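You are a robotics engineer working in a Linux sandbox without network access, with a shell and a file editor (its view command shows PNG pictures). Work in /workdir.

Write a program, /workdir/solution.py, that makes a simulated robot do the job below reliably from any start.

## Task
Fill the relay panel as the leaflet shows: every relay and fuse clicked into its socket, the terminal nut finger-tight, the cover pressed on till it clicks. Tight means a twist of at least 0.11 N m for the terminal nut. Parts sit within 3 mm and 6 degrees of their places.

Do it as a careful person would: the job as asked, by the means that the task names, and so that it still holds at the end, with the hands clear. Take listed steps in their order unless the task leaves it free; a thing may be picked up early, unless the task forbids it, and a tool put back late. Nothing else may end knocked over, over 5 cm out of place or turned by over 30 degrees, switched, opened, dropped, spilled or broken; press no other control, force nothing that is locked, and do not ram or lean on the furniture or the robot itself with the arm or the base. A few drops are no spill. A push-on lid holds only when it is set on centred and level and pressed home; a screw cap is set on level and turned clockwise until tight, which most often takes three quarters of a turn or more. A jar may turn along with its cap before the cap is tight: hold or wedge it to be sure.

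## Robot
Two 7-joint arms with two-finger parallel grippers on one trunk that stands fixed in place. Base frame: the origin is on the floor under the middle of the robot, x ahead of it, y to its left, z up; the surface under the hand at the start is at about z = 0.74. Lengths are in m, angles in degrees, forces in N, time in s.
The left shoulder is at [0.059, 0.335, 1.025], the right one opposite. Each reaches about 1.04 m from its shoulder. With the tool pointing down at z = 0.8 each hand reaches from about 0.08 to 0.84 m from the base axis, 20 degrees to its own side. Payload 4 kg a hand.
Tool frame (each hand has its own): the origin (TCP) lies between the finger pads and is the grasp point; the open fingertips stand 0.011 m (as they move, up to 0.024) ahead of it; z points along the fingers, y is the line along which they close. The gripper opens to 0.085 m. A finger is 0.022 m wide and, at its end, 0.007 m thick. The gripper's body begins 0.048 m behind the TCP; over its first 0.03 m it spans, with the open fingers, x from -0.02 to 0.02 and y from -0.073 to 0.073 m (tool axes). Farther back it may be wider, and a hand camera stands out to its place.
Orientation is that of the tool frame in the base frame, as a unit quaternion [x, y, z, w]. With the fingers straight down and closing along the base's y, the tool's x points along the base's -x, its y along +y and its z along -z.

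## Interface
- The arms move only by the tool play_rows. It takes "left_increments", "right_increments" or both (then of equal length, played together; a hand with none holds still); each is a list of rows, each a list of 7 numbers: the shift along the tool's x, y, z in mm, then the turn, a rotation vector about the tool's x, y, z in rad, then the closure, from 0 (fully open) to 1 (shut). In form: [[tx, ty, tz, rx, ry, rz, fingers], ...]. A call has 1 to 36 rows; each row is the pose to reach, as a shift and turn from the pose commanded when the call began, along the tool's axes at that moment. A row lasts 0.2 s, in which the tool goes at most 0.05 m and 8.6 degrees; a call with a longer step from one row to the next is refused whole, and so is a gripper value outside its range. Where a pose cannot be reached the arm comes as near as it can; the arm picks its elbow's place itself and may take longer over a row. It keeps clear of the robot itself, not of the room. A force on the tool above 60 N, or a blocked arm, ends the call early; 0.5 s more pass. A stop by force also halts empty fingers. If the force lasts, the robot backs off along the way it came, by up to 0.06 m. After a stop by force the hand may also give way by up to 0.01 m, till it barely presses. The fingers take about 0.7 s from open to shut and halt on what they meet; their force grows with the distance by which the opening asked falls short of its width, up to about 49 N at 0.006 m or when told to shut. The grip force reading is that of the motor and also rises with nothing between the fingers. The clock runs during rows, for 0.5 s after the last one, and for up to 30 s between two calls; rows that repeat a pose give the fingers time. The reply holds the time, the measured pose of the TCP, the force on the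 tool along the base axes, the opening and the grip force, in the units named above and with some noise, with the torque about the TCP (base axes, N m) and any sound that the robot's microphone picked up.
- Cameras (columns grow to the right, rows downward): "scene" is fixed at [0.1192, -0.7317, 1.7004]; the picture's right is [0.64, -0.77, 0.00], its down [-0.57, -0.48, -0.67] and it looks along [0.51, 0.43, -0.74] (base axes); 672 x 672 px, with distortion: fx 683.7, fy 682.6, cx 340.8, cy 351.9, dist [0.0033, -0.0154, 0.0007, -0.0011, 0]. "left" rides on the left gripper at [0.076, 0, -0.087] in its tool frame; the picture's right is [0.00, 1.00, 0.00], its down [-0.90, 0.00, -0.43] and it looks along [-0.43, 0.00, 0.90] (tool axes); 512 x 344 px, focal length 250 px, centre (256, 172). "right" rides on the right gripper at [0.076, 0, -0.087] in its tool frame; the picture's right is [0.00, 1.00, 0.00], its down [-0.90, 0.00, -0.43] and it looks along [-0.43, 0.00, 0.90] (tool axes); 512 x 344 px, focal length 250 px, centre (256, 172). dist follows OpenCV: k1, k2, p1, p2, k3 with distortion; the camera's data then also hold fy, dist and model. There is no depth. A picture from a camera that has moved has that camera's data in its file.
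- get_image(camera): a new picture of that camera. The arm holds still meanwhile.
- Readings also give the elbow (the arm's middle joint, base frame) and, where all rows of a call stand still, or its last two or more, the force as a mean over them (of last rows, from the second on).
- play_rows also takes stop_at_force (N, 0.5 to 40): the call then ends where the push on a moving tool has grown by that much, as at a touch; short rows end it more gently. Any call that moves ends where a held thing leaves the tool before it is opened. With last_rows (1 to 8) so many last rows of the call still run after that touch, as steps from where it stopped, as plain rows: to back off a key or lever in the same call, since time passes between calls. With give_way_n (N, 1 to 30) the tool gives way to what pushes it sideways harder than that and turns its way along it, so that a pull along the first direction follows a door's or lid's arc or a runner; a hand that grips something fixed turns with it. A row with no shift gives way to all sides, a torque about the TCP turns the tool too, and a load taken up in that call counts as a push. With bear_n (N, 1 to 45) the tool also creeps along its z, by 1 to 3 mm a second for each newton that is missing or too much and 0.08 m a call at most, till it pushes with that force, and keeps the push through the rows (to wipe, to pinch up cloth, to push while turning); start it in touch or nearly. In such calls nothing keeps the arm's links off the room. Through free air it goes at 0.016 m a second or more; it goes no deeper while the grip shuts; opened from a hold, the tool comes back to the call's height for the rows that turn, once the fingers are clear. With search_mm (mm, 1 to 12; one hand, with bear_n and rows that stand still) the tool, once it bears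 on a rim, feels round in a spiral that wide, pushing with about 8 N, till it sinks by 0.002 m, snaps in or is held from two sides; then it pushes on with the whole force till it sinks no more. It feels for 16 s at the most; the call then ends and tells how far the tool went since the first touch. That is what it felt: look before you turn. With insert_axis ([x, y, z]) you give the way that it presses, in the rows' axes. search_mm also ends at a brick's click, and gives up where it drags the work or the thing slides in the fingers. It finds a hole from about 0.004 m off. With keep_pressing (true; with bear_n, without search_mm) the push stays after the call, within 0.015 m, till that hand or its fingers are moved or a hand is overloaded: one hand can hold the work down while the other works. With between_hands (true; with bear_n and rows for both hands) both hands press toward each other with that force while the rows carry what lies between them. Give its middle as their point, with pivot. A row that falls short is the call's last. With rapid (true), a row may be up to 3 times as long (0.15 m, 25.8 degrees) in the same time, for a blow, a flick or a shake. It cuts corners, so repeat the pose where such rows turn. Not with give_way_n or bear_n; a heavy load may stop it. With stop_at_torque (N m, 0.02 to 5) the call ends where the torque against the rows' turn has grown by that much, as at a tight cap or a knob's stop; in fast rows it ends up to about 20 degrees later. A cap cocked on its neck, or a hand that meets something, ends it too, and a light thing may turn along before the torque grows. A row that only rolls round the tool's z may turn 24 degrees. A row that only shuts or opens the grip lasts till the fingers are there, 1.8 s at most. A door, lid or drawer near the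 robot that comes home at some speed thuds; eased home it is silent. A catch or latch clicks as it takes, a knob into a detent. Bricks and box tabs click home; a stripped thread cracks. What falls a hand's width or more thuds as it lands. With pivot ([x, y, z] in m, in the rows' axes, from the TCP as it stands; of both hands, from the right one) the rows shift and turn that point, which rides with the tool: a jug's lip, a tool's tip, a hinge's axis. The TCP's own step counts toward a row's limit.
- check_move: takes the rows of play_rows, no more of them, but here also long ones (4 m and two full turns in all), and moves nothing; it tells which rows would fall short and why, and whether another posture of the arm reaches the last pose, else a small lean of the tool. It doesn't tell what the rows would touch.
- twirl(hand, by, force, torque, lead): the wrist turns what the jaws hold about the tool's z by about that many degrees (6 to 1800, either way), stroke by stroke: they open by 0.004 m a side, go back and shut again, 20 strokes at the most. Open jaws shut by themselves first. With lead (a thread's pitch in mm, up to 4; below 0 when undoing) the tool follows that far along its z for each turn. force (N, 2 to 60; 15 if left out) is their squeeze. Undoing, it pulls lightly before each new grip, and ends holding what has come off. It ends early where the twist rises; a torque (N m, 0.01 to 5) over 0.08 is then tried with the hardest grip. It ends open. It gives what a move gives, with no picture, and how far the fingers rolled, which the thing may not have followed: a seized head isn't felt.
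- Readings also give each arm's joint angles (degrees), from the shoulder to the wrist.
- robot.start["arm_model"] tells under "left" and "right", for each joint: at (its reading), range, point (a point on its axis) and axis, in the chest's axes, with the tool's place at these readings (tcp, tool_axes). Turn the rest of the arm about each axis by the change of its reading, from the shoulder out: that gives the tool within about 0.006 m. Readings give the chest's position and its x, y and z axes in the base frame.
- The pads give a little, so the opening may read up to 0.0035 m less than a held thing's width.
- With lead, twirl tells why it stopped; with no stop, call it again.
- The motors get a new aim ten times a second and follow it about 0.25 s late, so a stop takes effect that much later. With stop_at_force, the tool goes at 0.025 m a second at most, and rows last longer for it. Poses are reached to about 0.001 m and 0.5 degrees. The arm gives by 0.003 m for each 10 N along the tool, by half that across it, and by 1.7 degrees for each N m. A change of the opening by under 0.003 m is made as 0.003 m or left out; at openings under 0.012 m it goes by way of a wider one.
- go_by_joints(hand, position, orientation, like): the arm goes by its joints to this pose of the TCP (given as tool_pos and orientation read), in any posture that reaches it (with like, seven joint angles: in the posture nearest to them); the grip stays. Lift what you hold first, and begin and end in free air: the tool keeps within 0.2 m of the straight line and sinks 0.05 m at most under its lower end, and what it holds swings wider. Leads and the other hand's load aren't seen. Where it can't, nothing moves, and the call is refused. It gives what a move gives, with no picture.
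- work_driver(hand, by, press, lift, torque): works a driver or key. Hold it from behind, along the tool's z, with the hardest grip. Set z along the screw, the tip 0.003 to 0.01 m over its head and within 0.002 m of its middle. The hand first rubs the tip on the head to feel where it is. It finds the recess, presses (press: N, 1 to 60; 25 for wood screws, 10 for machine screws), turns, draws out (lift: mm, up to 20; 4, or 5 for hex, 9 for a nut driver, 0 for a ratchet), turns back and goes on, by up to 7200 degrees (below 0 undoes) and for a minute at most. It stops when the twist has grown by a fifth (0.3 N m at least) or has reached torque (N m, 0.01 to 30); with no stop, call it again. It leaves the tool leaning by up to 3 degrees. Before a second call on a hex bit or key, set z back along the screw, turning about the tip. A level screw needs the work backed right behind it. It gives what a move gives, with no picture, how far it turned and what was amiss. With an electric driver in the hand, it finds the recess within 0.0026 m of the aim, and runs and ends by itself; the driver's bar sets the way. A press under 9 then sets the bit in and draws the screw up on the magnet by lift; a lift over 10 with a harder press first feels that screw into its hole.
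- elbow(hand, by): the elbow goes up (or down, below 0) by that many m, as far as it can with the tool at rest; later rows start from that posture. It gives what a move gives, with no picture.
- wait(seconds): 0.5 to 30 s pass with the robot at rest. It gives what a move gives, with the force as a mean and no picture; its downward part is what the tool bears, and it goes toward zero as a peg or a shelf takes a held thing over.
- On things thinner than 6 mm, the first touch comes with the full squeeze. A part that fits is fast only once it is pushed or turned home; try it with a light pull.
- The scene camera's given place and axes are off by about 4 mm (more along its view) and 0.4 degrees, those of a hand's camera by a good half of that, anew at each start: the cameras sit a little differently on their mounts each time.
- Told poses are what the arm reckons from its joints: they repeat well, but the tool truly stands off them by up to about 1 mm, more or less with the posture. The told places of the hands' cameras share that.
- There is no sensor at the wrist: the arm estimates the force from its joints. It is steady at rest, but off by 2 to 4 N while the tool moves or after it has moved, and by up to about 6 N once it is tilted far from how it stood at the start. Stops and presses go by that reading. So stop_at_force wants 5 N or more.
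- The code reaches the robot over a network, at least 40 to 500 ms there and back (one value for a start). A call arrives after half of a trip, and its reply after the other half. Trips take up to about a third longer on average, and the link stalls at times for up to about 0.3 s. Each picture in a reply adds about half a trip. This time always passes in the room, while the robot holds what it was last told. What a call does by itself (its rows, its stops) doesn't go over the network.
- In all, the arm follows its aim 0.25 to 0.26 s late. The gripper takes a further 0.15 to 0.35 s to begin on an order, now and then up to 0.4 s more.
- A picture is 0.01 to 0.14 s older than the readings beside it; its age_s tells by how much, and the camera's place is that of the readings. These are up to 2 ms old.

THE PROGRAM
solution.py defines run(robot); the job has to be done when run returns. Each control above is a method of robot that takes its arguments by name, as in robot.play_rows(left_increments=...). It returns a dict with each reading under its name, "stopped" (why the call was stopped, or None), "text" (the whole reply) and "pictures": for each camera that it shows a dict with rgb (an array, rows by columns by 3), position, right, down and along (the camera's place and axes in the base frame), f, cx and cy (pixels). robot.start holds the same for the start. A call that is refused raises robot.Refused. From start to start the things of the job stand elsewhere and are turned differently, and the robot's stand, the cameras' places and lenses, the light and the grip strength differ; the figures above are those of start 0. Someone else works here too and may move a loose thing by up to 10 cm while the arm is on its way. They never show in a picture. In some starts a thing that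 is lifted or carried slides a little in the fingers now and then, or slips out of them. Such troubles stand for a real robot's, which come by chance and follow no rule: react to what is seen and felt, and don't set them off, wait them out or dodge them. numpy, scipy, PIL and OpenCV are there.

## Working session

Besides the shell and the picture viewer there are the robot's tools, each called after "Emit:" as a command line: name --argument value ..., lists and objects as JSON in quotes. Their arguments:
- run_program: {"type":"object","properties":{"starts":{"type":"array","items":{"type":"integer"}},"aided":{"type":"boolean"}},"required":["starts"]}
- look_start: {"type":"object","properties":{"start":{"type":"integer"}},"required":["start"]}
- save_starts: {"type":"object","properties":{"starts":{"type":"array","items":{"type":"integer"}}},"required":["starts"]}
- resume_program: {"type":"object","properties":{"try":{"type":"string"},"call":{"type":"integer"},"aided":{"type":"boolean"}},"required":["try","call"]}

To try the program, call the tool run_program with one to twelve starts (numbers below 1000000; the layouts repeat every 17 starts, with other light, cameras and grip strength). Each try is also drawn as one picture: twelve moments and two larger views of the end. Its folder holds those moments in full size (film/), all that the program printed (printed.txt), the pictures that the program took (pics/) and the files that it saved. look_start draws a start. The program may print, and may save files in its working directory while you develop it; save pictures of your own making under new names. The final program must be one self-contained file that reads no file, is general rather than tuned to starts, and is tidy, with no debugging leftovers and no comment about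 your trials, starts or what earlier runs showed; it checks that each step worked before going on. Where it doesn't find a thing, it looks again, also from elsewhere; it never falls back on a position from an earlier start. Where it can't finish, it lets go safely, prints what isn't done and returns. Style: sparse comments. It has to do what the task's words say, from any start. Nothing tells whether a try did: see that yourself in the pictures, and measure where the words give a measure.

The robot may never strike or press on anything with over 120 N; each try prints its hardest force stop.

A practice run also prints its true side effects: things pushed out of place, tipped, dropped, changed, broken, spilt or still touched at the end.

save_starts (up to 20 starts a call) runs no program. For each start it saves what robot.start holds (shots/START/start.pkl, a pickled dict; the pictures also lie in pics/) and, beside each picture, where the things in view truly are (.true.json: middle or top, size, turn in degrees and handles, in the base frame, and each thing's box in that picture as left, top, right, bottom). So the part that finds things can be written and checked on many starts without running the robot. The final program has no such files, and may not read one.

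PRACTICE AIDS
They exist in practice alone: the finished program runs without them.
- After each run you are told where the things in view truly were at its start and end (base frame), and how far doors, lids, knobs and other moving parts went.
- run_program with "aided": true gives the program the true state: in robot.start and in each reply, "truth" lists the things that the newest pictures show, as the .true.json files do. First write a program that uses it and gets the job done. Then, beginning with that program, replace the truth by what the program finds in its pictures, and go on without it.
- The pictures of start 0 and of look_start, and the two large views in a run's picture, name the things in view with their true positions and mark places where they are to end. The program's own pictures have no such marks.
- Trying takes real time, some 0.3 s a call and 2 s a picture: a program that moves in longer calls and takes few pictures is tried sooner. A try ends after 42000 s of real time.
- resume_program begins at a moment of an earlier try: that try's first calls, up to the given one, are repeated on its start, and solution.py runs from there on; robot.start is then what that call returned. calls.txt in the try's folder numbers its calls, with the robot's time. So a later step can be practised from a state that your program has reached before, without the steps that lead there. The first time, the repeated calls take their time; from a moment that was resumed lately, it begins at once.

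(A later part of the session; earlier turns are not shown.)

```bash
cd /workdir && cat src/a_geometry.py src/b_arm.py src/c_rig.py
```

```text
"""Fills the relay panel: relays, middle fuse row, front fuse row, terminal nut, cover.

A lying part is picked by one hand, taken over from its top by the other, and pressed into its socket.
Lengths are in metres. A part's frame has its origin on the seating face, z away from the blades, x along them.
"""
import functools
import itertools
import math
from collections import Counter
from contextlib import contextmanager, suppress
from dataclasses import dataclass, field, replace

import cv2
import numpy as np
from scipy import ndimage
from scipy.spatial.transform import Rotation

MM = 1e-3
UP = np.array([0.0, 0.0, 1.0])
SIDES = ("left", "right")


# ---------------------------------------------------------------- geometry

def pose(R=None, p=(0, 0, 0)):
    T = np.eye(4)
    if R is not None:
        T[:3, :3] = R
    T[:3, 3] = p
    return T


def shift(x=0.0, y=0.0, z=0.0):
    return pose(p=(x, y, z))


def turn(axis, degrees):
    return pose(cv2.Rodrigues(np.eye(3)["xyz".index(axis)] * math.radians(degrees))[0])


DOWN = turn("y", 180)


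def twist(v):
    return pose(Rotation.from_rotvec(v[3:6]).as_matrix(), v[:3])


def untwist(T):
    return np.r_[T[:3, 3], Rotation.from_matrix(T[:3, :3]).as_rotvec()]


def inv(T):
    return pose(T[:3, :3].T, -T[:3, :3].T @ T[:3, 3])


def apply(T, points):
    return np.asarray(points) @ T[:3, :3].T + T[:3, 3]


def unit(v):
    v = np.asarray(v, float)
    return v / (np.linalg.norm(v, axis=-1, keepdims=True) + 1e-12)


def axes(z, x):
    """Rotation with this z axis and its x axis as near to x as can be."""
    z = unit(z)
    y = unit(np.cross(z, x))
    return np.column_stack([np.cross(y, z), y, z])


def heading(degrees):
    return np.array([math.cos(math.radians(degrees)), math.sin(math.radians(degrees)), 0.0])


def bearing(v):
    return math.degrees(math.atan2(v[1], v[0]))


def angle(a, b):
    return math.degrees(math.acos(np.clip(unit(a) @ unit(b), -1, 1)))


def gap(A, B):
    """Distance and angle (degrees) between two poses."""
    v = untwist(inv(A) @ B)
    return np.linalg.norm(v[:3]), math.degrees(np.linalg.norm(v[3:]))


def between(A, B, step):
    """Poses along the straight way from A to B, at most a step and 7.5 degrees apart."""
    v = untwist(inv(A) @ B)
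    n = max(1, math.ceil(np.linalg.norm(v[:3]) / step), math.ceil(np.linalg.norm(v[3:]) / 0.13))
    return [A @ twist(v * k / n) for k in range(1, n + 1)]


def downward(p, yaw):
    return pose(axes(-UP, heading(yaw)), p)


def box(x, y, z):
    """Box as [low corner, high corner] from extents in mm; a single number is a half width."""
    return np.array([(-e, e) if np.isscalar(e) else sorted(e) for e in (x, y, z)], float).T * MM


def corners(b):
    return np.array(list(itertools.product(*b.T)))


def skin(b, step):
    """Points over the surface of a box."""
    lines = [np.linspace(lo, hi, max(2, math.ceil((hi - lo) / step) + 1)) for lo, hi in b.T]
    points = np.stack(np.meshgrid(*lines, indexing="ij"), -1).reshape(-1, 3)
    return points[((points == b[0]) | (points == b[1])).any(1)]


def hidden(points, eyes, b):
    """For each eye, which of the points lie behind or in a box."""
    low, high = b[0] + 0.6 * MM - points, b[1] - 0.6 * MM - points
    enter, leave = 0.0, 1.0
    for k in range(3):
        ray = 1 / (eyes[:, k, None] - points[:, k] + 1e-9)
        one, two = low[:, k] * ray, high[:, k] * ray
        enter, leave = np.maximum(enter, np.minimum(one, two)), np.minimum(leave, np.maximum(one, two))
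    return enter < leave


def grown(b, by):
    return b + [[-by], [by]]


# ---------------------------------------------------------------- the hand's shape

OPEN = 85 * MM
WRIST = 309.5 * MM
CAMERA_AT = np.array([76, 0, -87]) * MM
CAMERA_AXES = axes([-0.4305, 0, 0.9026], [0, 1, 0])
HAND_BOXES = [box(20, 76, (-100, -48)), box(40, 43, (-310, -95)), box((-56, -30), 19, (-122, -80)),
              box((68, 102), 16, (-120, -79)), box((38, 70), 8, (-128, -100)), box((36, 90), 46, (-163, -136))]


def closure_for(width):
    return float(np.clip(1 - width / OPEN, 0, 1))


def tip(width):
    """How far the fingertips stand ahead of the TCP at this opening."""
    return math.sqrt(0.0570 ** 2 - (width / 2 - 0.005) ** 2) - 0.0326


def finger_boxes(width):
    w, t = width / 2 / MM, tip(width) / MM
    out = []
    for s in (-1, 1):
        out += [box(11, (s * w, s * (w + 7)), (t - 38, t)), box(7.5, (s * w, s * (w + 13.5)), (t - 40, t - 6)),
                box(15, (s * w, s * (w + 16)), (t - 50, t - 37)), box(19.5, (s * 0.7 * w, s * (w + 33)), (t - 72, t - 43))]
    return out


# ---------------------------------------------------------------- arms

class Trouble(Exception):
    """A step did not work; the caller may try again."""


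class Refusal(Trouble):
    """The robot would not make a move, or not all of it, though it met nothing."""


class Dropped(Trouble):
    """A load has left the hand."""


class Stuck(Trouble):
    """Nothing more can be done about a part for now."""


class Arm:
    def __init__(self, start, side):
        model = start["arm_model"][side]
        chest = pose(np.array(start["chest axes"], float).T, start["chest position"])
        self.side = side
        self.sign = 1 if side == "left" else -1
        self.zero = np.radians(model["at"])
        self.limits = np.radians(model["range"]) + np.radians([4, -4])
        self.limits[3, 0] = math.radians(16)
        self.points = apply(chest, model["point"])
        self.axes = unit(np.array(model["axis"]) @ chest[:3, :3].T)
        self.tool = chest @ pose(Rotation.from_matrix(np.array(model["tool_axes"]).T).as_matrix(), model["tcp"])
        self.skew = np.array([np.cross(np.eye(3), w) for w in self.axes])
        self.shoulder = self.points[1]
        self.read(start)
        self.aim = self.T.copy()
        self.closure = 0.0
        self.load = None
        self.span = 0.0
        self.camera = None

    def read(self, reply):
        s = self.side
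        self.T = pose(Rotation.from_quat(reply[s + "_orientation"]).as_matrix(), reply[s + "_tool_pos"])
        self.q = np.radians(reply[s + "_joint angles"])
        self.width = reply[s + "_gripper_width"]
        self.force = np.array(reply[s + "_contact_force"])

    def forward(self, q):
        """Tool pose, and the joints' places and axes."""
        d = (q - self.zero)[:, None, None]
        steps = np.eye(3) + np.sin(d) * self.skew + (1 - np.cos(d)) * (self.skew @ self.skew)
        R, t = np.eye(3), np.zeros(3)
        places, directions = np.empty((7, 3)), np.empty((7, 3))
        for i in range(7):
            places[i], directions[i] = R @ self.points[i] + t, R @ self.axes[i]
            R = R @ steps[i]
            t = places[i] - R @ self.points[i]
        return pose(R, t) @ self.tool, places, directions

    def in_range(self, T):
        wrist = T[:3, 3] - WRIST * T[:3, 2]
        own, other = np.linalg.norm(wrist - self.shoulder * [(1, 1, 1), (1, -1, 1)], axis=1)
        return 0.3 < own < 0.728 and other > 0.33 and own + other > 0.74

    def solve(self, T, seed=None):
        """Joint angles for a tool pose, elbow up or else nearest to the seed; None if out of reach."""
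        if not self.in_range(T):
            return None
        if seed is not None:
            return self.descend(T, seed, None)
        swing = -self.sign * bearing(T[:3, 3] - WRIST * T[:3, 2] - self.shoulder)
        for elbow in (-30, 0, -60):
            rest = np.radians([swing - 0.42 * elbow, 40, elbow, 85, 10, 60, 0])
            D = inv(self.forward(rest)[0]) @ T
            roll = math.atan2(D[1, 0] - D[0, 1], D[0, 0] + D[1, 1])
            rest[6] = roll * np.sign(self.axes[6] @ self.tool[:3, 2])
            q = self.descend(T, rest, rest[2])
            if q is not None:
                return q
        return None

    def descend(self, T, q, elbow):
        q = np.array(q, float)
        for i in range(30):
            F, places, directions = self.forward(q)
            error = np.r_[T[:3, 3] - F[:3, 3], 0.3 * cv2.Rodrigues(T[:3, :3] @ F[:3, :3].T)[0].ravel()]
            if np.linalg.norm(error) < 2e-4:
                if elbow is not None:
                    q[6] = (q[6] + np.pi) % (2 * np.pi) - np.pi
                return q if ((q > self.limits[:, 0]) & (q < self.limits[:, 1])).all() else None
            J = np.vstack([np.cross(directions, F[:3, 3] - places).T, 0.3 * directions.T])
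            if elbow is not None:
                J, error = np.vstack([J, 0.1 * np.eye(7)[2]]), np.r_[error, 0.1 * (elbow - q[2])]
            step = J.T @ np.linalg.solve(J @ J.T + 1e-5 * np.eye(len(J)), error)
            q += step * min(1.0, 0.5 / max(1e-9, np.abs(step).max()))
            q[3] = max(q[3], 0.15)
        return None


class Rig:
    """The robot's controls, in terms of tool poses in the base frame."""

    def __init__(self, robot):
        self.robot = robot
        self.arms = [Arm(robot.start, side) for side in SIDES]
        self.sounds = ""
        self.lost_at = None

    def other(self, arm):
        return self.arms[arm is self.arms[0]]

    def holder(self):
        return next((arm for arm in self.arms if arm.load), None)

    def call(self, name, **arguments):
        try:
            return getattr(self.robot, name)(**arguments)
        except self.robot.Refused as refusal:
            raise Refusal(f"{name} was refused: {refusal}")

    def take_in(self, reply, arm, goal):
        """Reads the reply to a move; tells why the move stopped, or None."""
        for each in self.arms:
            each.read(reply)
        self.sounds += "".join(line for line in reply["text"].splitlines() if line.startswith("heard"))
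        arrived = goal is not None and not reply["stopped"] and np.less(gap(arm.T, goal), (5 * MM, 3)).all()
        arm.aim = (goal if arrived else arm.T).copy()
        for each in self.arms:
            if each.load and each.width < each.span - 4 * MM:
                name, each.load, self.lost_at = each.load.name, None, each.T[:3, 3]
                raise Dropped(f"the {name} slipped out of the {each.side} hand")
        return reply["stopped"]

    def clicked(self):
        return "snap" in self.sounds or "click" in self.sounds

    def play(self, arm, poses, closures=None, **options):
        """Plays these poses as rows; tells why the call stopped, or None."""
        closures = closures or [arm.closure] * len(poses)
        steps = [untwist(inv(arm.aim) @ T) for T in poses]
        rows = [[*(v[:3] / MM).tolist(), *v[3:].tolist(), closure] for v, closure in zip(steps, closures)]
        reply = self.call("play_rows", **{arm.side + "_increments": rows}, **options)
        arm.closure = closures[-1]
        return self.take_in(reply, arm, None if "bear_n" in options else poses[-1])

    def line(self, arm, T, step=0.04, **options):
        """Moves straight to a pose; tells why it stopped, or None."""
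        poses = between(arm.aim, T, step)
        for i in range(0, len(poses), 30):
            stopped = self.play(arm, poses[i:i + 30], **options)
            if stopped:
                return stopped
        return None

    def check_arrival(self, arm, T, stopped):
        if stopped or gap(arm.T, T)[0] > 6 * MM:
            raise (Trouble if stopped else Refusal)(f"the {arm.side} hand did not get there ({stopped or 'out of reach'})")

    def move(self, arm, T, step=0.04):
        if not np.less(gap(arm.aim, T), (0.2 * MM, 0.1)).all():
            self.check_arrival(arm, T, self.line(arm, T, step))

    def feel(self, arm, T, step=2.5 * MM, force=8):
        """Moves to a pose or till it touches something; tells how far it fell short."""
        self.line(arm, T, step, stop_at_force=force)
        return gap(arm.T, T)[0]

    def wiggle_in(self, arm):
        """Feels round for the way in under the load, and bears down once it is found."""
        self.play(arm, [arm.aim] * 5, bear_n=45, search_mm=4, insert_axis=(-arm.aim[2, :3]).tolist())

    def shove(self, arm):
        self.feel(arm, shift(z=-0.026) @ arm.aim, 1.8 * MM, 40)

    def twirl(self, arm, degrees):
        """One stroke on the nut, clockwise or back; tells whether it met the torque."""
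        reply = self.call("twirl", hand=arm.side, by=degrees, force=15, torque=TORQUE, lead=math.copysign(LEAD / MM, degrees))
        self.take_in(reply, arm, None)
        arm.closure = closure_for(arm.width)
        return "torque asked for" in reply["text"]

    def grip(self, arm, width):
        if abs(closure_for(width) - arm.closure) > 0.005:
            self.play(arm, [arm.aim], [closure_for(width)])

    def release(self, arm, by):
        arm.load = None
        self.grip(arm, arm.span + by)

    def swing(self, arm, T, q):
        """Goes by the joints to a pose, in the posture q."""
        reply = self.call("go_by_joints", hand=arm.side, position=T[:3, 3].tolist(), like=np.degrees(q).tolist(),
                          orientation=Rotation.from_matrix(T[:3, :3]).as_quat().tolist())
        self.check_arrival(arm, T, self.take_in(reply, arm, T))

    @contextmanager
    def visiting(self, arm, opening=None):
        """Whatever happens meanwhile, the hand comes back the way it went; with no load, it opens first."""
        outside = arm.aim.copy()
        try:
            yield
        finally:
            if opening and not arm.load and arm.closure > closure_for(opening):
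                self.grip(arm, opening)
            self.line(arm, outside, 0.02)

    def shoot(self, arm):
        """A picture by an arm's camera, with the boxes of the hands as they stand."""
        picture = self.call("get_image", camera=arm.side)["pictures"][arm.side]
        return picture, [(each.T, [grown(b, MM) for b in finger_boxes(each.width)] + HAND_BOXES[:1 if each is arm else None])
                         for each in self.arms]
```

```bash
cd /workdir && cat src/d_view.py
```

```text
# ---------------------------------------------------------------- pictures

TABLE = 0.74
FIELD_ORIGIN, FIELD_STEP, FIELD_SIZE = np.array([0.20, -0.85]), 3 * MM, (280, 560)
# hue, its tolerance, and the saturation at which a pixel half belongs to the colour
HUES = {"red": (0, 9, 0.38), "orange": (20, 6.5, 0.45), "yellow": (46, 7, 0.45), "green": (131, 14, 0.3),
        "blue": (222, 14, 0.36), "purple": (267, 18, 0.28), "wood": (31, 5, 0.25)}


def ramp(x, zero, one):
    return np.clip((x - zero) / (one - zero), 0, 1)


def blur(image, sigma):
    return cv2.GaussianBlur(image, (0, 0), sigma)


def table_colour(pictures):
    """The commonest colour in these pictures, which serves as the camera's neutral grey."""
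    pixels = np.concatenate([p["rgb"][:200:4, ::4].reshape(-1, 3) for p in pictures]) + 0.5
    colour = np.median(pixels, 0)
    for _ in range(4):
        ratio = pixels / colour
        level = ratio.mean(1)
        alike = (np.abs(ratio / level[:, None] - 1).max(1) < 0.05) & (np.abs(level - 1) < 0.25)
        if alike.sum() > 100:
            colour = np.median(pixels[alike], 0)
    return colour.astype(np.float32)


@dataclass(eq=False)
class Camera:
    grey: np.ndarray
    mount: np.ndarray = field(default_factory=pose)


class View:
    """A picture with its camera, and the depth of the known things that may hide others in it."""

    def __init__(self, picture, camera):
        self.camera = camera
        self.told = pose(np.column_stack([picture["right"], picture["down"], picture["along"]]), picture["position"])
        self.f, self.centre = float(picture["f"]), np.array([picture["cx"], picture["cy"]], np.float32)
        self.rgb = blur(picture["rgb"].astype(np.float32) / camera.grey, 0.7)
        self.size = np.array(self.rgb.shape[1::-1])
        self.hue, self.saturation, self.value = cv2.split(cv2.cvtColor(self.rgb, cv2.COLOR_RGB2HSV))
        self.depth = np.full(self.rgb.shape[:2], 9.0, np.float32)
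        gx, gy = cv2.Scharr(self.rgb, -1, 1, 0) / 32, cv2.Scharr(self.rgb, -1, 0, 1) / 32
        xx, yy, xy = (gx * gx).mean(2), (gy * gy).mean(2), (gx * gy).mean(2)
        slope = np.sqrt(xx + yy)
        strength = slope / (cv2.dilate(slope, np.ones((5, 5))) + 2.5 * np.median(slope) + 0.002)
        self.edges = np.dstack([xx - yy, 2 * xy]) * (strength / (xx + yy + 1e-12))[..., None]

    @property
    def T(self):
        return self.told @ self.camera.mount

    @property
    def eye(self):
        return self.T[:3, 3]

    def project(self, points):
        local = apply(inv(self.T), points)
        return self.centre + self.f * local[..., :2] / np.maximum(local[..., 2:], 1e-3), local[..., 2]

    def place(self, X):
        """Pixels of camera-frame points (poses by 3 by points), and whether nothing known hides them."""
        depth = np.maximum(X[:, 2], 1e-3)
        u, v = self.centre[0] + self.f * X[:, 0] / depth, self.centre[1] + self.f * X[:, 1] / depth
        return u, v, depth < cv2.remap(self.depth, u, v, cv2.INTER_NEAREST) + 3 * MM

    def shows(self, point, border=12, slack=0.02):
        pixel, depth = self.project(point)
        if depth < 0.03 or (pixel < border).any() or (pixel > self.size - 1 - border).any():
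            return False
        return depth < self.depth[int(pixel[1]), int(pixel[0])] + slack

    def block(self, T, boxes):
        C = inv(T) @ self.T
        for b in boxes:
            pixels, depth = self.project(apply(T, corners(b)))
            low, high = np.clip([pixels.min(0), pixels.max(0) + 2], 0, self.size).astype(int)
            if depth.max() < 0.01 or (high <= low).any():
                continue
            u = ((np.arange(low[0], high[0]) - self.centre[0]) / self.f).astype(np.float32)
            v = ((np.arange(low[1], high[1]) - self.centre[1]) / self.f).astype(np.float32)[:, None]
            enter, leave = 0.01, 9.0
            for (x, y, z, origin), ends in zip(C[:3].tolist(), b.T.tolist()):
                ray = 1 / (x * u + y * v + z + 1e-7)
                one, two = (ends[0] - origin) * ray, (ends[1] - origin) * ray
                enter, leave = np.maximum(enter, np.minimum(one, two)), np.minimum(leave, np.maximum(one, two))
            window = self.depth[low[1]:high[1], low[0]:high[0]]
            np.minimum(window, np.where(enter < leave, enter, 9.0), out=window)

    def mask(self, colour):
        """How far each pixel belongs to a colour, from 0 to 1."""
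        if colour in HUES:
            hue, tolerance, half = HUES[colour]
            off = np.abs((self.hue - hue + 180) % 360 - 180)
            return (ramp(off, 1.3 * tolerance, 0.7 * tolerance) * ramp(self.saturation, 0.6 * half, 1.4 * half)
                    * ramp(self.value, 0.25, 0.45))
        if colour == "black":
            return ramp(self.value, 0.68, 0.42) * ramp(self.saturation, 0.35, 0.2)
        tint = blur(self.rgb[..., 2] - self.rgb[..., 0], 1.5) / (blur(self.value, 1.5) + 0.05)
        if colour == "cream":
            return ramp(tint, -0.03, -0.08) * ramp(self.saturation, 0.32, 0.22) * ramp(self.value, 0.9, 1.15)
        neutral = ramp(cv2.dilate(self.saturation, np.ones((5, 5))), 0.26, 0.18) * ramp(self.value, 0.45, 0.6)
        if colour == "glass":
            return ramp(tint, 0.02, 0.05) * neutral
        around = cv2.medianBlur(np.uint8(ramp(tint[::4, ::4], -0.01, 0.054) * 255), 31) / np.float32(4000) - 0.01
        return ramp(tint - cv2.resize(around, tint.shape[::-1]), 0.008, 0.028) * neutral

    def layers(self, colour, sigma):
        """Edge directions, and a colour's mask with its slope, blurred for a search within sigma pixels."""
        wide = math.hypot(sigma, 1.2)
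        mask = blur(self.mask(colour), max(sigma, 0.8)) if colour else np.zeros_like(self.value)
        slope = [cv2.Scharr(mask, -1, *way) * (2.5 * wide / 32) for way in ((1, 0), (0, 1))]
        return np.dstack([blur(self.edges, sigma) * (wide / 1.2) ** 0.8, *slope]), mask


def field_points(z):
    i, j = np.indices(FIELD_SIZE)
    return np.dstack([FIELD_ORIGIN[0] + i * FIELD_STEP, FIELD_ORIGIN[1] + j * FIELD_STEP, np.full(FIELD_SIZE, z)])


def votes(views, colour, heights):
    """For level grids over the table: how far the views show the colour there (up to 0.5) or another (-0.5)."""
    total, count = np.zeros((2, len(heights), *FIELD_SIZE), np.float32)
    i, j = np.ogrid[:FIELD_SIZE[0], :FIELD_SIZE[1]]
    for view in views:
        image = np.dstack([view.mask(colour), view.depth])
        K = np.array([[view.f, 0, view.centre[0]], [0, view.f, view.centre[1]], [0, 0, 1]])
        for k, z in enumerate(heights):
            grid = np.array([[0, FIELD_STEP, FIELD_ORIGIN[0]], [FIELD_STEP, 0, FIELD_ORIGIN[1]], [0, 0, TABLE + z], [0, 0, 1]])
            H = K @ inv(view.T)[:3] @ grid
            seen = cv2.warpPerspective(image, H, FIELD_SIZE[::-1], flags=cv2.INTER_NEAREST | cv2.WARP_INVERSE_MAP)
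            depth = np.float32(H[2, 0] * j + H[2, 2]) + np.float32(H[2, 1] * i)
            weight = (depth > 0.03) & (depth < seen[..., 1]) & (depth < 0.65)
            total[k] += (seen[..., 0] - 0.5) * weight
            count[k] += weight
    return total / (count + 0.5), count


def search_flat(views, probes, yaws):
    """Best pose on the table for probes: (colour, height, [(box, weight), ...]). Gives the pose and its score."""
    maps = [votes(views, colour, [z])[0][0] for colour, z, _ in probes]
    reach = math.ceil(max(np.linalg.norm(np.abs(b[:, :2]).max(0)) for *_, zones in probes for b, _ in zones) / FIELD_STEP)
    offsets = np.dstack([*np.mgrid[-reach:reach + 1, -reach:reach + 1] * FIELD_STEP, np.zeros((2 * reach + 1,) * 2)])
    best = (None, -np.inf)
    for yaw in yaws:
        local, score = apply(turn("z", -yaw), offsets)[..., :2], 0
        for share, (*_, zones) in zip(maps, probes):
            inside = [((local >= b[0, :2]) & (local <= b[1, :2])).all(2) for b, _ in zones]
            kernel = sum(m * (weight / max(1, m.sum())) for m, (_, weight) in zip(inside, zones))
            score = score + cv2.filter2D(share, -1, kernel.astype(np.float32), borderType=cv2.BORDER_CONSTANT)
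        if score.max() > best[1]:
            at = FIELD_ORIGIN + np.array(np.unravel_index(score.argmax(), FIELD_SIZE)) * FIELD_STEP
            best = (shift(*at, TABLE) @ turn("z", yaw), float(score.max()))
    return best


# ---------------------------------------------------------------- fitting shapes to pictures

def rectangle(half_x, half_y, z, x=0.0, y=0.0):
    return np.array([(x + i * half_x, y + j * half_y, z) for i, j in ((1, 1), (-1, 1), (-1, -1), (1, -1))]) * MM


def polygon(sides, radius, z, x=0.0, y=0.0):
    return np.array([heading((k + 0.5) * 360 / sides) * radius + (x, y, z) for k in range(sides)]) * MM


def loop(ring):
    return list(zip(ring, np.roll(ring, -1, 0)))


class Shape:
    """Sample points on the edges and faces of a convex body between two rings, and on wires that it may hide."""

    def __init__(self, low, high, wires=(), step=7 * MM):
        self.core = np.array([np.r_[low, high].min(0), np.r_[low, high].max(0)])
        self.middle = self.core.mean(0)
        n = len(low)
        walls = [unit(np.cross(low[(k + 1) % n] - low[k], high[k] - low[k])) for k in range(n)]
        edges = [(*e, walls[k], -UP) for k, e in enumerate(loop(low))]
        edges += [(*e, walls[k], UP) for k, e in enumerate(loop(high))]
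        edges += [(low[k], high[k], walls[k - 1], walls[k]) for k in range(n)]
        edges += [(a, b, 0 * UP, 0 * UP) for a, b in wires]
        rows = []
        for a, b, one, two in edges:
            length = np.linalg.norm(b - a)
            count = max(1, round(length / step))
            along = unit(np.cross(one, two)) if one.any() else unit(b - a)
            rows += [[*(a + (b - a) * (k + 0.5) / count), *along, *one, *two, length / count] for k in range(count)]
        rows = np.array(rows, np.float32)
        self.points, self.along, self.one, self.two, self.length = np.hsplit(rows, [3, 6, 9, 12])
        self.wire = ~self.one.any(1)
        self.inner = (self.middle + 0.55 * (np.r_[low, high] - self.middle)).astype(np.float32)

    def outline(self, view, poses):
        """The edge samples for each pose: camera place, pixel, image normal, weight, and side of the body (or 0)."""
        C = (inv(view.T) @ poses).astype(np.float32)
        R, t = C[:, :3, :3], C[:, :3, 3:]
        eye = -(t.transpose(0, 2, 1) @ R)[:, 0]
        X = R @ self.points.T + t
        u, v, free = view.place(X)
        one, two = (eye @ n.T > (n * self.points).sum(1) for n in (self.one, self.two))
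        front = one | two
        if self.wire.any():
            front[:, self.wire] = ~hidden(self.points[self.wire], eye, self.core)
        normal = np.cross(X, R @ self.along.T, axis=1)
        size = np.hypot(normal[:, 0], normal[:, 1]) + 1e-9
        weight = self.length.T * (front & free) * np.minimum(size / np.maximum(X[:, 2], 1e-3), 1)
        return X, u, v, normal[:, 0] / size, normal[:, 1] / size, weight, two.astype(np.float32) - one

    def evidence(self, view, layers, poses, tinted):
        """For each pose, how well the view bears it out, and the most that it could."""
        edges, mask = layers
        _, u, v, nx, ny, weight, rim = self.outline(view, poses)
        seen = cv2.remap(edges, u, v, cv2.INTER_LINEAR)
        score = seen[..., 0] * (nx * nx - ny * ny) + seen[..., 1] * 2 * nx * ny - 0.2
        score += tinted * (rim * (seen[..., 2] * nx + seen[..., 3] * ny) - 0.2 * np.abs(rim))
        got, most = (weight * score).sum(1), (weight * (1 + tinted * np.abs(rim))).sum(1) * 0.8
        C = (inv(view.T) @ poses).astype(np.float32)
        u, v, free = view.place(C[:, :3, :3] @ self.inner.T + C[:, :3, 3:])
        share = 0.3 * tinted * self.length[~self.wire].sum() / len(self.inner)
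        got += share * (free * (cv2.remap(mask, u, v, cv2.INTER_LINEAR) - 0.5)).sum(1)
        return got, most + 0.5 * share * free.sum(1)

    def matches(self, view, T, radius):
        """Picture edges near the samples: the samples' camera places, pixels per metre there, offsets and weights."""
        X, u, v, nx, ny, weight, _ = (a[0] for a in self.outline(view, T[None]))
        steps = np.linspace(-1, 1, 2 * math.ceil(3 * radius) + 3, dtype=np.float32) * (radius + 0.4)
        seen = cv2.remap(view.edges, u[:, None] + nx[:, None] * steps, v[:, None] + ny[:, None] * steps, cv2.INTER_CUBIC)
        line = seen[..., 0] * (nx * nx - ny * ny)[:, None] + seen[..., 1] * (2 * nx * ny)[:, None]
        before, here, after = line[:, :-2], line[:, 1:-1], line[:, 2:]
        merit = here * (here > before) * (here >= after) * np.exp(-(steps[1:-1] / radius) ** 2)
        at = np.arange(len(u)), merit.argmax(1)
        bend = np.minimum(before[at] - 2 * here[at] + after[at], -1e-6)
        offset = steps[1:-1][at[1]] + (steps[1] - steps[0]) * 0.5 * (before[at] - after[at]) / bend
        good = (weight > 0) & (merit[at] > 0.15)
        X, nx, ny = X.T[good], nx[good], ny[good]
        slope = np.column_stack([nx, ny, -(nx * X[:, 0] + ny * X[:, 1]) / X[:, 2]]) * view.f / X[:, 2:]
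        return X, slope, offset[good], (weight / self.length[:, 0] * here[at] ** 2)[good]


def sigmas(spread):
    return np.r_[np.multiply(spread[:3], MM), np.radians(spread[3:])]


def adjust(views, shapes, poses, spread, radii, cameras=(), frame=np.eye(3)):
    """Moves shapes, and the mounts of these cameras, till the shapes' edges lie on the pictures' edges.

    The spread (three mm, three degrees, along the frame's axes) tells how far a shape may be off."""
    poses = list(poses)
    scale = np.r_[np.tile(sigmas(spread), len(shapes)), np.tile(sigmas((2, 2, 2, 0.3, 0.3, 0.3)), len(cameras))]
    total = np.zeros(len(scale))
    for radius in radii:
        normal, pull = np.eye(len(scale)), -total
        for view, (k, shape) in itertools.product(views, enumerate(shapes)):
            X, slope, offset, weight = shape.matches(view, poses[k], radius)
            J = np.zeros((len(X), len(scale)))
            arm, way = apply(view.T, X) - apply(poses[k], shape.middle), slope @ view.T[:3, :3].T
            J[:, 6 * k:6 * k + 6] = np.c_[way @ frame, np.cross(arm, way) @ frame]
            if view.camera in cameras:
                at = 6 * (len(shapes) + cameras.index(view.camera))
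                J[:, at:at + 6] = -np.c_[slope, np.cross(X, slope)]
            weighted = (J * scale).T * (weight / (1 + (2 * offset / radius) ** 2))
            normal, pull = normal + weighted @ (J * scale), pull + weighted @ offset
        step = np.linalg.solve(normal, pull)
        total += step
        steps = (step * scale).reshape(-1, 6)
        for k, shape in enumerate(shapes):
            about = pose(frame, apply(poses[k], shape.middle))
            poses[k] = about @ twist(steps[k]) @ inv(about) @ poses[k]
        for camera, v in zip(cameras, steps[len(shapes):]):
            camera.mount = camera.mount @ twist(v)
    return poses


class Fit:
    """Searches the pose of a shape that agrees best with some views."""

    def __init__(self, views, colour, near, prior=None):
        self.views, self.colour, self.near, self.prior = views, colour, near, prior
        self.tinted = {None: 0.0, "grey": 0.4}.get(colour, 1.0)
        self.random = np.random.default_rng(0)
        self.cache = {}

    def layers(self, reach):
        if reach not in self.cache:
            self.cache[reach] = [v.layers(self.colour, max(0.5, reach * v.f / max(0.05, v.project(self.near)[1])))
                                 for v in self.views]
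        return self.cache[reach]

    def weigh(self, shape, poses, reach):
        return np.sum([shape.evidence(view, layers, poses, self.tinted)
                       for view, layers in zip(self.views, self.layers(reach))], 0)

    def score(self, shape, poses, reach):
        got = self.weigh(shape, poses, reach)[0] / (0.6 * shape.length.sum() * len(self.views))
        return got - self.prior(poses) if self.prior else got

    def quality(self, shape, T):
        got, most = self.weigh(shape, T[None], 0)[:, 0]
        return float(got / (most + 0.1 * shape.length.sum()))

    def climb(self, shape, seeds, spread, reach, rounds=6, crowd=40, frame=None):
        """Improves each seed by trying poses around it; spread is (mm, mm, mm, degrees, degrees, degrees).

        Gives the poses, best first, and their scores."""
        seeds = np.array(seeds)
        frame = np.eye(3) if frame is None else frame
        spread = sigmas(spread)
        rank = np.log(crowd / 5 + 0.5) - np.log(np.arange(1, crowd // 5 + 1))

        def moved(steps):
            steps = (steps * spread).reshape(len(seeds), -1, 2, 3) @ frame.T
            out = np.repeat(seeds[:, None], steps.shape[1], 1)
            turns = Rotation.from_rotvec(steps[:, :, 1].reshape(-1, 3)).as_matrix().reshape(*steps.shape[:2], 3, 3)
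            out[..., :3, :3] = turns @ out[..., :3, :3]
            out[..., :3, 3] += steps[:, :, 0] + (seeds[:, None, :3, :3] - out[..., :3, :3]) @ shape.middle
            return out.reshape(-1, 4, 4)

        for k in range(rounds):
            steps = self.random.standard_normal((len(seeds), crowd // 2, 6)) * 0.3 ** (k / rounds)
            steps = np.concatenate([steps, -steps], 1)
            order = np.argsort(-self.score(shape, moved(steps), reach).reshape(len(seeds), -1))[:, :len(rank)]
            seeds = moved(rank / rank.sum() @ np.take_along_axis(steps, order[..., None], 1))
        scores = self.score(shape, seeds, reach)
        order = np.argsort(-scores)
        return seeds[order], scores[order]

    def settle(self, shape, T, spread, reaches, frame=None):
        for k, reach in enumerate(reaches):
            T = self.climb(shape, [T], np.multiply(spread, 0.4 ** k), reach, 8, 60, frame)[0][0]
        return T
```

```bash
cd /workdir && cat src/e_things.py src/g_bench.py
```

```text
# ---------------------------------------------------------------- the things on the table

PITCH = 46
SOCKET_TOP = 43
# rows as the leaflet orders them: place across the panel (mm), and the parts from left to right
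ROWS = [(46, "grey black purple black grey"), (-8, "red yellow orange green blue"), (-47, "green blue yellow red orange")]
COLUMNS = [14 + PITCH * k for k in (2, 1, 0, -1, -2)]
STUD = (-28, -112)
LEAD, TORQUE = 1.25 * MM, 0.2
SOCKET_SIZES = [(16, 16), (6.6, 17.6), (6.6, 17.6)]


def socket_boxes(rows, columns, top):
    return [box((x - a, x + a), (y - b, y + b), (0, top)) for x, (a, b) in zip(rows, SOCKET_SIZES) for y in columns]


def top_wires(boxes):
    return [wire for b in boxes for wire in loop(corners(b)[[1, 3, 7, 5]])]


PANEL_SOCKETS = socket_boxes([x for x, _ in ROWS], COLUMNS, SOCKET_TOP)
PANEL_BOXES = [box(90, 150, (0, 8)), box(78.5, 133.5, (0, 22)), box(74.5, 129.5, (0, 28)), *PANEL_SOCKETS,
               box((STUD[0] - 10, STUD[0] + 10), (STUD[1] - 10, STUD[1] + 10), (0, 48)),
               box((78, 120), (-107, -93), (0, 22)), box((92, 126), (-118, -82), (0, 3))]
PANEL = Shape(rectangle(78.3, 133.3, 8), rectangle(78.3, 133.3, 21),
              top_wires([PANEL_BOXES[0], *PANEL_SOCKETS]) + loop(polygon(8, 11.5, 44, *STUD)), 14 * MM)
PANEL_PROBES = [("black", 0.028, [(box(78, 133, 0), 1)]),
                ("wood", 0.008, [(box(90, 150, 0), 6), (box(80, 135, 0), -4), (box(110, 170, 0), -2)])]

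WALLS = [box((380, 900), 2000, (0, 2000)), box(2000, (-1200, -670), (0, 2000))]

TRAY_BOXES = [box(85, 120, (0, 8)), *socket_boxes((48, -18, -62), PITCH * np.arange(-2, 3), 21)]
TRAY = Shape(rectangle(85, 120, 0), rectangle(85, 120, 7), top_wires(TRAY_BOXES[1:]), 14 * MM)
TRAY_PROBES = [("cream", 0.012, [(box(85, 120, 0), 4), (box(110, 145, 0), -4)])]

COVER_PROBES = [("glass", 0.04, [(box(130, 76, 0), 2.5), (box(165, 110, 0), -2)]),
                ("black", 0.066, [(box(40, 7, 0), 1), (box(55, 22, 0), -1)])]

# the leaflet stands like a tent; its frame lies under the middle of its foot edge, x to the back
LEAFLET_FACE = turn("y", 29.5)
LEAFLET_BOXES = [box((0, 110), 210, (0, 305))]
LEAFLET = Shape(rectangle(96, 210, 0, 96), rectangle(1, 210, 265, 151), step=20 * MM)
LEAFLET_PROBES = [("cream", 0.003, [(box((0, 12), 208, 0), 1), (box((-15, -1), 208, 0), -1),
                                    (box((0, 40), (215, 260), 0), -0.5), (box((0, 40), (-260, -215), 0), -0.5)])]


def best_views(views, point, count):
    """The views that show a point, nearest first."""
    return sorted((v for v in views if v.shows(point)), key=lambda v: np.linalg.norm(v.eye - point))[:count]


def find_flat(views, shape, probes, yaws, least):
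    """The pose of a thing that stands level on the table, or None if it shows less clearly than that."""
    T, score = search_flat(views, probes, yaws)
    if score < least:
        return None
    return adjust(views, [shape], [T], (8, 8, 0, 0, 0, 3), (7, 7, 6, 5, 4, 3, 2, 2, 1.5, 1.5))[0]


# ---------------------------------------------------------------- the loose parts

def blade_wires(places, half, length):
    ends = [np.array([(x - half, y, 0), (x - half, y, -length), (x + half, y, -length), (x + half, y, 0)]) * MM
            for x, y in places]
    return [wire for ring in ends for wire in loop(ring)[:3]]


class Kind:
    """A sort of part, gripped by its first box. That looks the same after each of the turns; the wires tell them apart."""

    def __init__(self, name, low, high, boxes, wires=(), turns=(np.eye(3),), step=4 * MM):
        self.name, self.boxes = name, boxes
        self.body = body = boxes[0]
        self.bare, self.whole = Shape(low, high), Shape(low, high, wires, step)
        self.skin = np.vstack([skin(b, 2 * step) for b in boxes])
        self.middle = self.bare.middle
        self.turns = [shift(*self.middle) @ pose(R) @ shift(*-self.middle) for R in turns]
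        self.tips = np.vstack([low, high, *(corners(b) for b in self.boxes[1:])])
        self.height = body[1, 2]
        cells = (np.indices((10, 10, 10)).reshape(3, -1).T + 0.5) / 10
        self.filling = body[0] + cells * (body[1] - body[0])


CUBE_TURNS = [axes(z, np.roll(np.abs(z), k)) for z in np.r_[np.eye(3), -np.eye(3)] for k in (1, 2)]
OVER = [np.eye(3), np.diag([1, -1, -1])]
RELAY = Kind("relay", rectangle(13.7, 13.7, 0.3), rectangle(13.7, 13.7, 25.7),
             [box(14, 14, (0, 26)), box(11.2, 8.5, (-12, 0))],
             blade_wires(itertools.product((-8, 8), repeat=2), 3.1, 12), CUBE_TURNS)
FUSE = Kind("fuse", rectangle(14.3, 3.3, 0), rectangle(14.6, 4.4, 22),
            [box(14.6, 4.45, (0, 22)), box(12.2, 0.5, (-11, 0))],
            blade_wires([(-8.2, 0), (8.2, 0)], 4, 11), OVER)
NUT = Kind("nut", polygon(8, 11, 0), polygon(8, 10.7, 18), [box(11, 11, (0, 19))], turns=OVER)
COVER = Kind("cover", rectangle(40, 7, 55), rectangle(40, 7, 77), [box(40, 7, (55, 77)), box(133.5, 78.5, (0, 55))],
             loop(rectangle(133.3, 78.3, 0)) + loop(rectangle(133.3, 78.3, 54.5)), step=10 * MM)
KINDS = {"grey": [RELAY], "black": [RELAY], "purple": [RELAY], "red": [FUSE, NUT],
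         "orange": [FUSE], "yellow": [FUSE], "green": [FUSE], "blue": [FUSE]}
# the leaflet's steps in their order: each part with its place on the panel
STEPS = [[(FUSE if row else RELAY, colour, shift(x * MM, y * MM, SOCKET_TOP * MM) @ turn("z", 90))
          for y, colour in zip(COLUMNS, colours.split())] for row, (x, colours) in enumerate(ROWS)]
STEPS += [[(NUT, "red", shift(*np.multiply(STUD, MM), 44 * MM) @ turn("z", 112.5))],
          [(COVER, "black", shift(z=22 * MM) @ turn("z", 90))]]
ANY_WAY = Rotation.from_quat(np.random.default_rng(0).standard_normal((700, 4))).as_matrix()
LYING = np.array([(turn("z", yaw) @ turn("x", 90))[:3, :3] for yaw in range(0, 360, 10)])


@dataclass(eq=False)
class Part:
    kind: Kind
    colour: str
    T: np.ndarray
    quality: float = 0.0

    @property
    def name(self):
        return f"{self.colour} {self.kind.name}" if self.kind in (RELAY, FUSE) else self.kind.name

    @property
    def at(self):
        return apply(self.T, self.kind.middle)


def sunk(points):
    """A prior against poses that put these points into the table."""
    return lambda poses: 40 * np.maximum(0, TABLE - MM - (poses[:, 2, :3] @ points.T + poses[:, 2, 3:]).min(1))


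FACE_X, FACE_Y = np.mgrid[-10:11, -10:11]


def face_score(views, T, score):
    """The mean score of the upright pictures (a pixel a mm) of a face at this pose, by how squarely it is seen."""
    points = apply(T, np.dstack([FACE_X, FACE_Y, 0 * FACE_X]).reshape(-1, 3) * MM)
    got, weights = 0.0, 0.3
    for view in views:
        facing = float(unit(view.eye - T[:3, 3]) @ T[:3, 2])
        u, v, free = (a.reshape(FACE_X.shape) for a in view.place(np.float32(apply(inv(view.T), points).T[None])))
        if facing > 0.3 and free.mean() > 0.7:
            patch = cv2.remap(view.value, u, v, cv2.INTER_LINEAR)
            got, weights = got + facing * score(patch / (patch.mean() + 0.2)), weights + facing
    return got / weights


def lettered(patch):
    marks = np.abs(np.gradient(patch, axis=0))
    line = min(marks[(np.abs(FACE_Y) < 4) & (side * FACE_X > 0)].mean() for side in (-1, 1))
    return line - 2 * max(marks[side * FACE_Y > 5].mean() for side in (-1, 1))


def holed(patch):
    radius = np.hypot(FACE_X, FACE_Y)
    return np.median(patch[np.abs(radius - 7) < 1.5]) - np.percentile(patch[radius < 4], 30) - 0.12


def markings(views, kind, T):
    """How far its ends speak for a pose: a relay's top has a line of print along the blades, the nut's foot a hole."""
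    top = T @ shift(z=2 * kind.middle[2])
    if kind is RELAY:
        return 2.5 * np.clip(face_score(views, top, lettered), 0, 0.05)
    if kind is NUT:
        return face_score(views, T @ DOWN, holed) - face_score(views, top, holed)
    return 0.0


def tell_ends(fit, kind, T, spread, trust=0.0):
    """Of the poses in which the body looks the same, the one that fits with its blades and markings."""
    poses, scores = fit.climb(kind.whole, [T @ way for way in kind.turns], spread, 0.7 * MM, 3, 20)
    scores += trust * (np.abs(poses[:, :3, 0] @ T[:3, 0]) + poses[:, :3, 2] @ T[:3, 2] > 1.8)
    scores += [markings(fit.views, kind, P) for P in poses]
    return poses[scores.argmax()]


def spill(views, kind, colour, T):
    """How many times larger than a part the patch of its colour is."""
    ratios = []
    for view in views:
        labels = cv2.connectedComponents(np.uint8(view.mask(colour) > 0.5))[1]
        hull = cv2.convexHull(np.int32(view.project(apply(T, corners(kind.body)))[0]))
        under = labels[cv2.fillConvexPoly(np.zeros(labels.shape, np.uint8), hull, 1) > 0]
        if under.any():
            ratios.append((labels == np.bincount(under[under > 0]).argmax()).sum() / len(under))
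    return np.median(ratios) if ratios else 0.0


def fit_part(views, kind, colour, near):
    """The pose of a part near a point, in any position."""
    fit = Fit(views, colour, near, sunk(kind.tips[:8]))
    turns = np.r_[ANY_WAY if kind is FUSE else ANY_WAY[:200], LYING, [turn("z", a)[:3, :3] for a in range(0, 180, 15)]]
    seeds = np.tile(np.eye(4), (len(turns), 1, 1))
    seeds[:, :3, :3], seeds[:, :3, 3] = turns, near - turns @ kind.middle
    seeds[:, 2, 3] += fit.prior(seeds) / 40
    seeds = seeds[np.argsort(-fit.score(kind.bare, seeds, 3 * MM))[:10]]
    seeds, _ = fit.climb(kind.bare, seeds, (4, 4, 4, 11, 11, 11), 2 * MM, 5, 30)
    seeds, _ = fit.climb(kind.bare, seeds[:4], (1.5, 1.5, 1.5, 6, 6, 6), 0.7 * MM)
    fit.prior = sunk(kind.tips)
    T = tell_ends(fit, kind, seeds[0], (0.6, 0.6, 0.6, 2, 2, 2))
    T = fit.climb(kind.whole, [T], (0.8, 0.8, 0.8, 3, 3, 3), 0, 6, 60)[0][0]
    excess = max(0.0, spill(views, kind, colour, T) - 1.4) if colour in HUES else 0.0
    return Part(kind, colour, T, fit.quality(kind.bare, T) - 0.25 * excess)


def fit_load(views, part, spread, turnable=True):
    """How a part sits between the pads, from views placed in the tool's frame, and how well that shows.

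    The spread (mm along the tool's x and z, degrees about its y) tells how far it is likely to be off."""
    kind = part.kind

    def prior(poses):
        off = (poses[:, :3, :3] @ kind.middle + poses[:, :3, 3] - part.at) / MM
        turned = np.degrees(np.arcsin(np.minimum(1, np.abs(poses[:, 0, :3] @ part.T[2, :3]))))
        return 0.025 * np.log1p((off[:, 0] / spread[0]) ** 2 + (off[:, 2] / spread[1]) ** 2 + (turned / spread[2]) ** 2)

    fit = Fit(views, part.colour if part.colour in HUES else None, part.at, prior)
    about = shift(*part.at)
    steps = np.arange(-8, 9, 2) * MM
    seeds = np.array([about @ shift(x, 0, z) @ turn("y", a) @ inv(about) @ part.T
                      for x, z, a in itertools.product(steps, steps, range(-24, 25, 6))])
    seeds = np.r_[[part.T], seeds[np.argsort(-fit.score(kind.bare, seeds, MM))[:7]]]
    seeds, _ = fit.climb(kind.bare, seeds, (1, 0.3, 1, 0.3, 3, 0.3), 0.5 * MM, 5, 30)
    T, fit.prior = seeds[0], None
    if turnable:
        turned = tell_ends(fit, kind, T, (0.5, 0.2, 0.5, 0, 0, 0), 0.04)
        T = turned if gap(turned, T)[1] > 45 else T
    return T, fit.quality(kind.bare, T)


def spots(views, colour):
    """Places where the views agree on a small patch of this colour, the clearest first."""
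    heights = np.array([5, 14, 25, 36, 48, 58]) * MM
    levels = []
    for z, share, count in zip(heights, *votes(views, colour, heights)):
        share = np.where(count > 1, share + 0.5, 0)
        around = blur(share, 9) / (blur(np.float32(count > 1), 9) + 0.01)
        levels.append(blur(share, 1.7 if colour in HUES else 2.6) - around - 2 * z)
    levels = np.array(levels)
    best = levels.max(0)
    peaks = np.argwhere((best == ndimage.maximum_filter(best, 7)) & (best > 0.22))
    return [(np.r_[FIELD_ORIGIN + FIELD_STEP * peak, TABLE + heights[levels[:, peak[0], peak[1]].argmax()]], best[tuple(peak)])
            for peak in sorted(peaks, key=lambda peak: -best[tuple(peak)])]


# ---------------------------------------------------------------- what is known of the table

STOCK = Counter((kind, colour) for step in STEPS[:-1] for kind, colour, _ in step)
LEAST_QUALITY = {"grey": 0.04, "black": 0.17}


class Bench:
    def __init__(self):
        self.panel = self.tray = self.leaflet = self.cover = None
        self.loose, self.seated, self.ruled_out = [], [], []

    def fixtures(self, but=None):
        things = [(self.panel, PANEL_BOXES), (self.tray, TRAY_BOXES)]
        if self.leaflet is not None:
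            things.append((self.leaflet @ LEAFLET_FACE, LEAFLET_BOXES))
        things += [(part.T, part.kind.boxes) for part in (*self.seated, self.cover) if part and part is not but]
        return [(T, boxes) for T, boxes in things if T is not None]

    def things(self, but=None):
        return self.fixtures(but) + [(part.T, part.kind.boxes) for part in self.loose if part is not but]

    def solids(self, but=None, more=()):
        walls = [] if self.panel is None else [(shift(*self.panel[:3, 3]), WALLS)]
        return Solids([TABLE_TOP, *walls, *self.things(but), *more])

    def missing(self):
        return STOCK - Counter((part.kind, part.colour) for part in self.loose + self.seated)

    def find_fixtures(self, views, cameras):
        """Finds the large things in views from all over the table, and blocks them out of these views."""
        self.tray = self.leaflet = self.cover = None
        if self.panel is None:
            found = [search_flat(views, probes, range(-30, 31, 2)) for probes in (PANEL_PROBES, TRAY_PROBES)]
            if found[0][1] < 0.35:
                raise Trouble("the panel is not to be seen")
            shapes, poses = zip(*((shape, T) for shape, (T, score) in zip((PANEL, TRAY), found) if score > 0.35))
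            radii = (6, 6, 5, 5, 4, 4, 3, 3, 2, 2, 2, 1.5, 1.5, 1.5)
            self.panel = adjust(views, shapes, poses, (5, 5, 0, 0, 0, 2), radii, cameras)[0]
        self.block_out(views)
        self.tray = find_flat(views, TRAY, TRAY_PROBES, range(-44, 45, 2), 0.5)
        self.block_out(views)
        self.leaflet = find_flat(views, LEAFLET, LEAFLET_PROBES, range(-44, 45, 2), 0.5)
        self.find_cover(views)
        self.block_out(views)

    def find_cover(self, views):
        T = find_flat(views, COVER.whole, COVER_PROBES, range(0, 180, 4), 0.6)
        self.cover = None if T is None else Part(COVER, "black", T)

    def update_cover(self, views):
        """Measures the cover by its handle; tells whether that is still there, and if not, looks for it."""
        fit = Fit(views, "black", self.cover.at)
        self.cover.T = fit.settle(COVER.bare, self.cover.T, (6, 6, 1.5, 0.5, 0.5, 4), (3 * MM, MM, 0))
        if fit.quality(COVER.bare, self.cover.T) > 0.35:
            return True
        self.find_cover(views)
        return False

    def block_out(self, views, but=None):
        for view, (T, boxes) in itertools.product(views, self.fixtures(but)):
            view.block(T, boxes)

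    def over_panel(self, point):
        return (np.abs(apply(inv(self.panel), point)[:2]) < PANEL_BOXES[1][1, :2]).all()

    def credible(self, part):
        """Whether a part shows clearly enough, and can be where it seems to be."""
        inside = self.solids(part).distances(apply(part.T, part.kind.filling[::7])).min(0) < -MM
        like_socket = part.colour in LEAST_QUALITY and self.over_panel(part.at)
        return (part.quality > (0.28 if like_socket else LEAST_QUALITY.get(part.colour, 0.25)) and inside.mean() < 0.25
                and part.at[0] > 0.235 and abs(part.at[1] - self.panel[1, 3]) < 0.64)

    def discover(self, views):
        """Looks in these views for the parts whose places are not known."""
        found = []
        for colour in sorted({colour for _, colour in self.missing()}):
            known = [part.at for part in self.loose if part.colour == colour]
            known += [at for at, shade in self.ruled_out if shade == colour]
            for near, merit in spots(views, colour)[:8]:
                seeing = best_views(views, near, 6)
                if len(seeing) > 1 and all(np.linalg.norm((near - at)[:2]) > 12 * MM for at in known):
                    part = max((fit_part(seeing, kind, colour, near) for kind in KINDS[colour]), key=lambda p: p.quality)
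                    found.append((part.quality + 0.5 * merit - 0.2 * self.over_panel(part.at), part))
        for _, part in sorted(found, key=lambda entry: -entry[0]):
            if (part.kind, part.colour) in self.missing() and self.credible(part):
                self.loose.append(part)

    def update(self, views, around):
        """Measures the loose parts around a point anew, and forgets those that are no longer there."""
        for part in [part for part in self.loose if np.linalg.norm(part.at - around) < 0.09]:
            seeing = best_views(views, part.at, 6)
            if len(seeing) < 2:
                continue
            before = part.at
            new = fit_part(seeing, part.kind, part.colour, before)
            part.T, part.quality = new.T, new.quality
            if not self.credible(part):
                self.loose.remove(part)
                self.ruled_out.append((before, part.colour))
        self.discover(views)

    def free_spot(self):
        """A place on the table within easy reach of both hands, with room around it."""
        grid = np.array([(x, y, TABLE) for x in np.arange(0.34, 0.52, 0.015) for y in np.arange(-0.4, 0.4, 0.015)])
        room = Solids(self.things()).distances(grid).min(0)
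        return grid[np.argmax(np.minimum(room, 0.08) - 0.08 * np.linalg.norm((grid - STATION)[:, :2], axis=1))]
```

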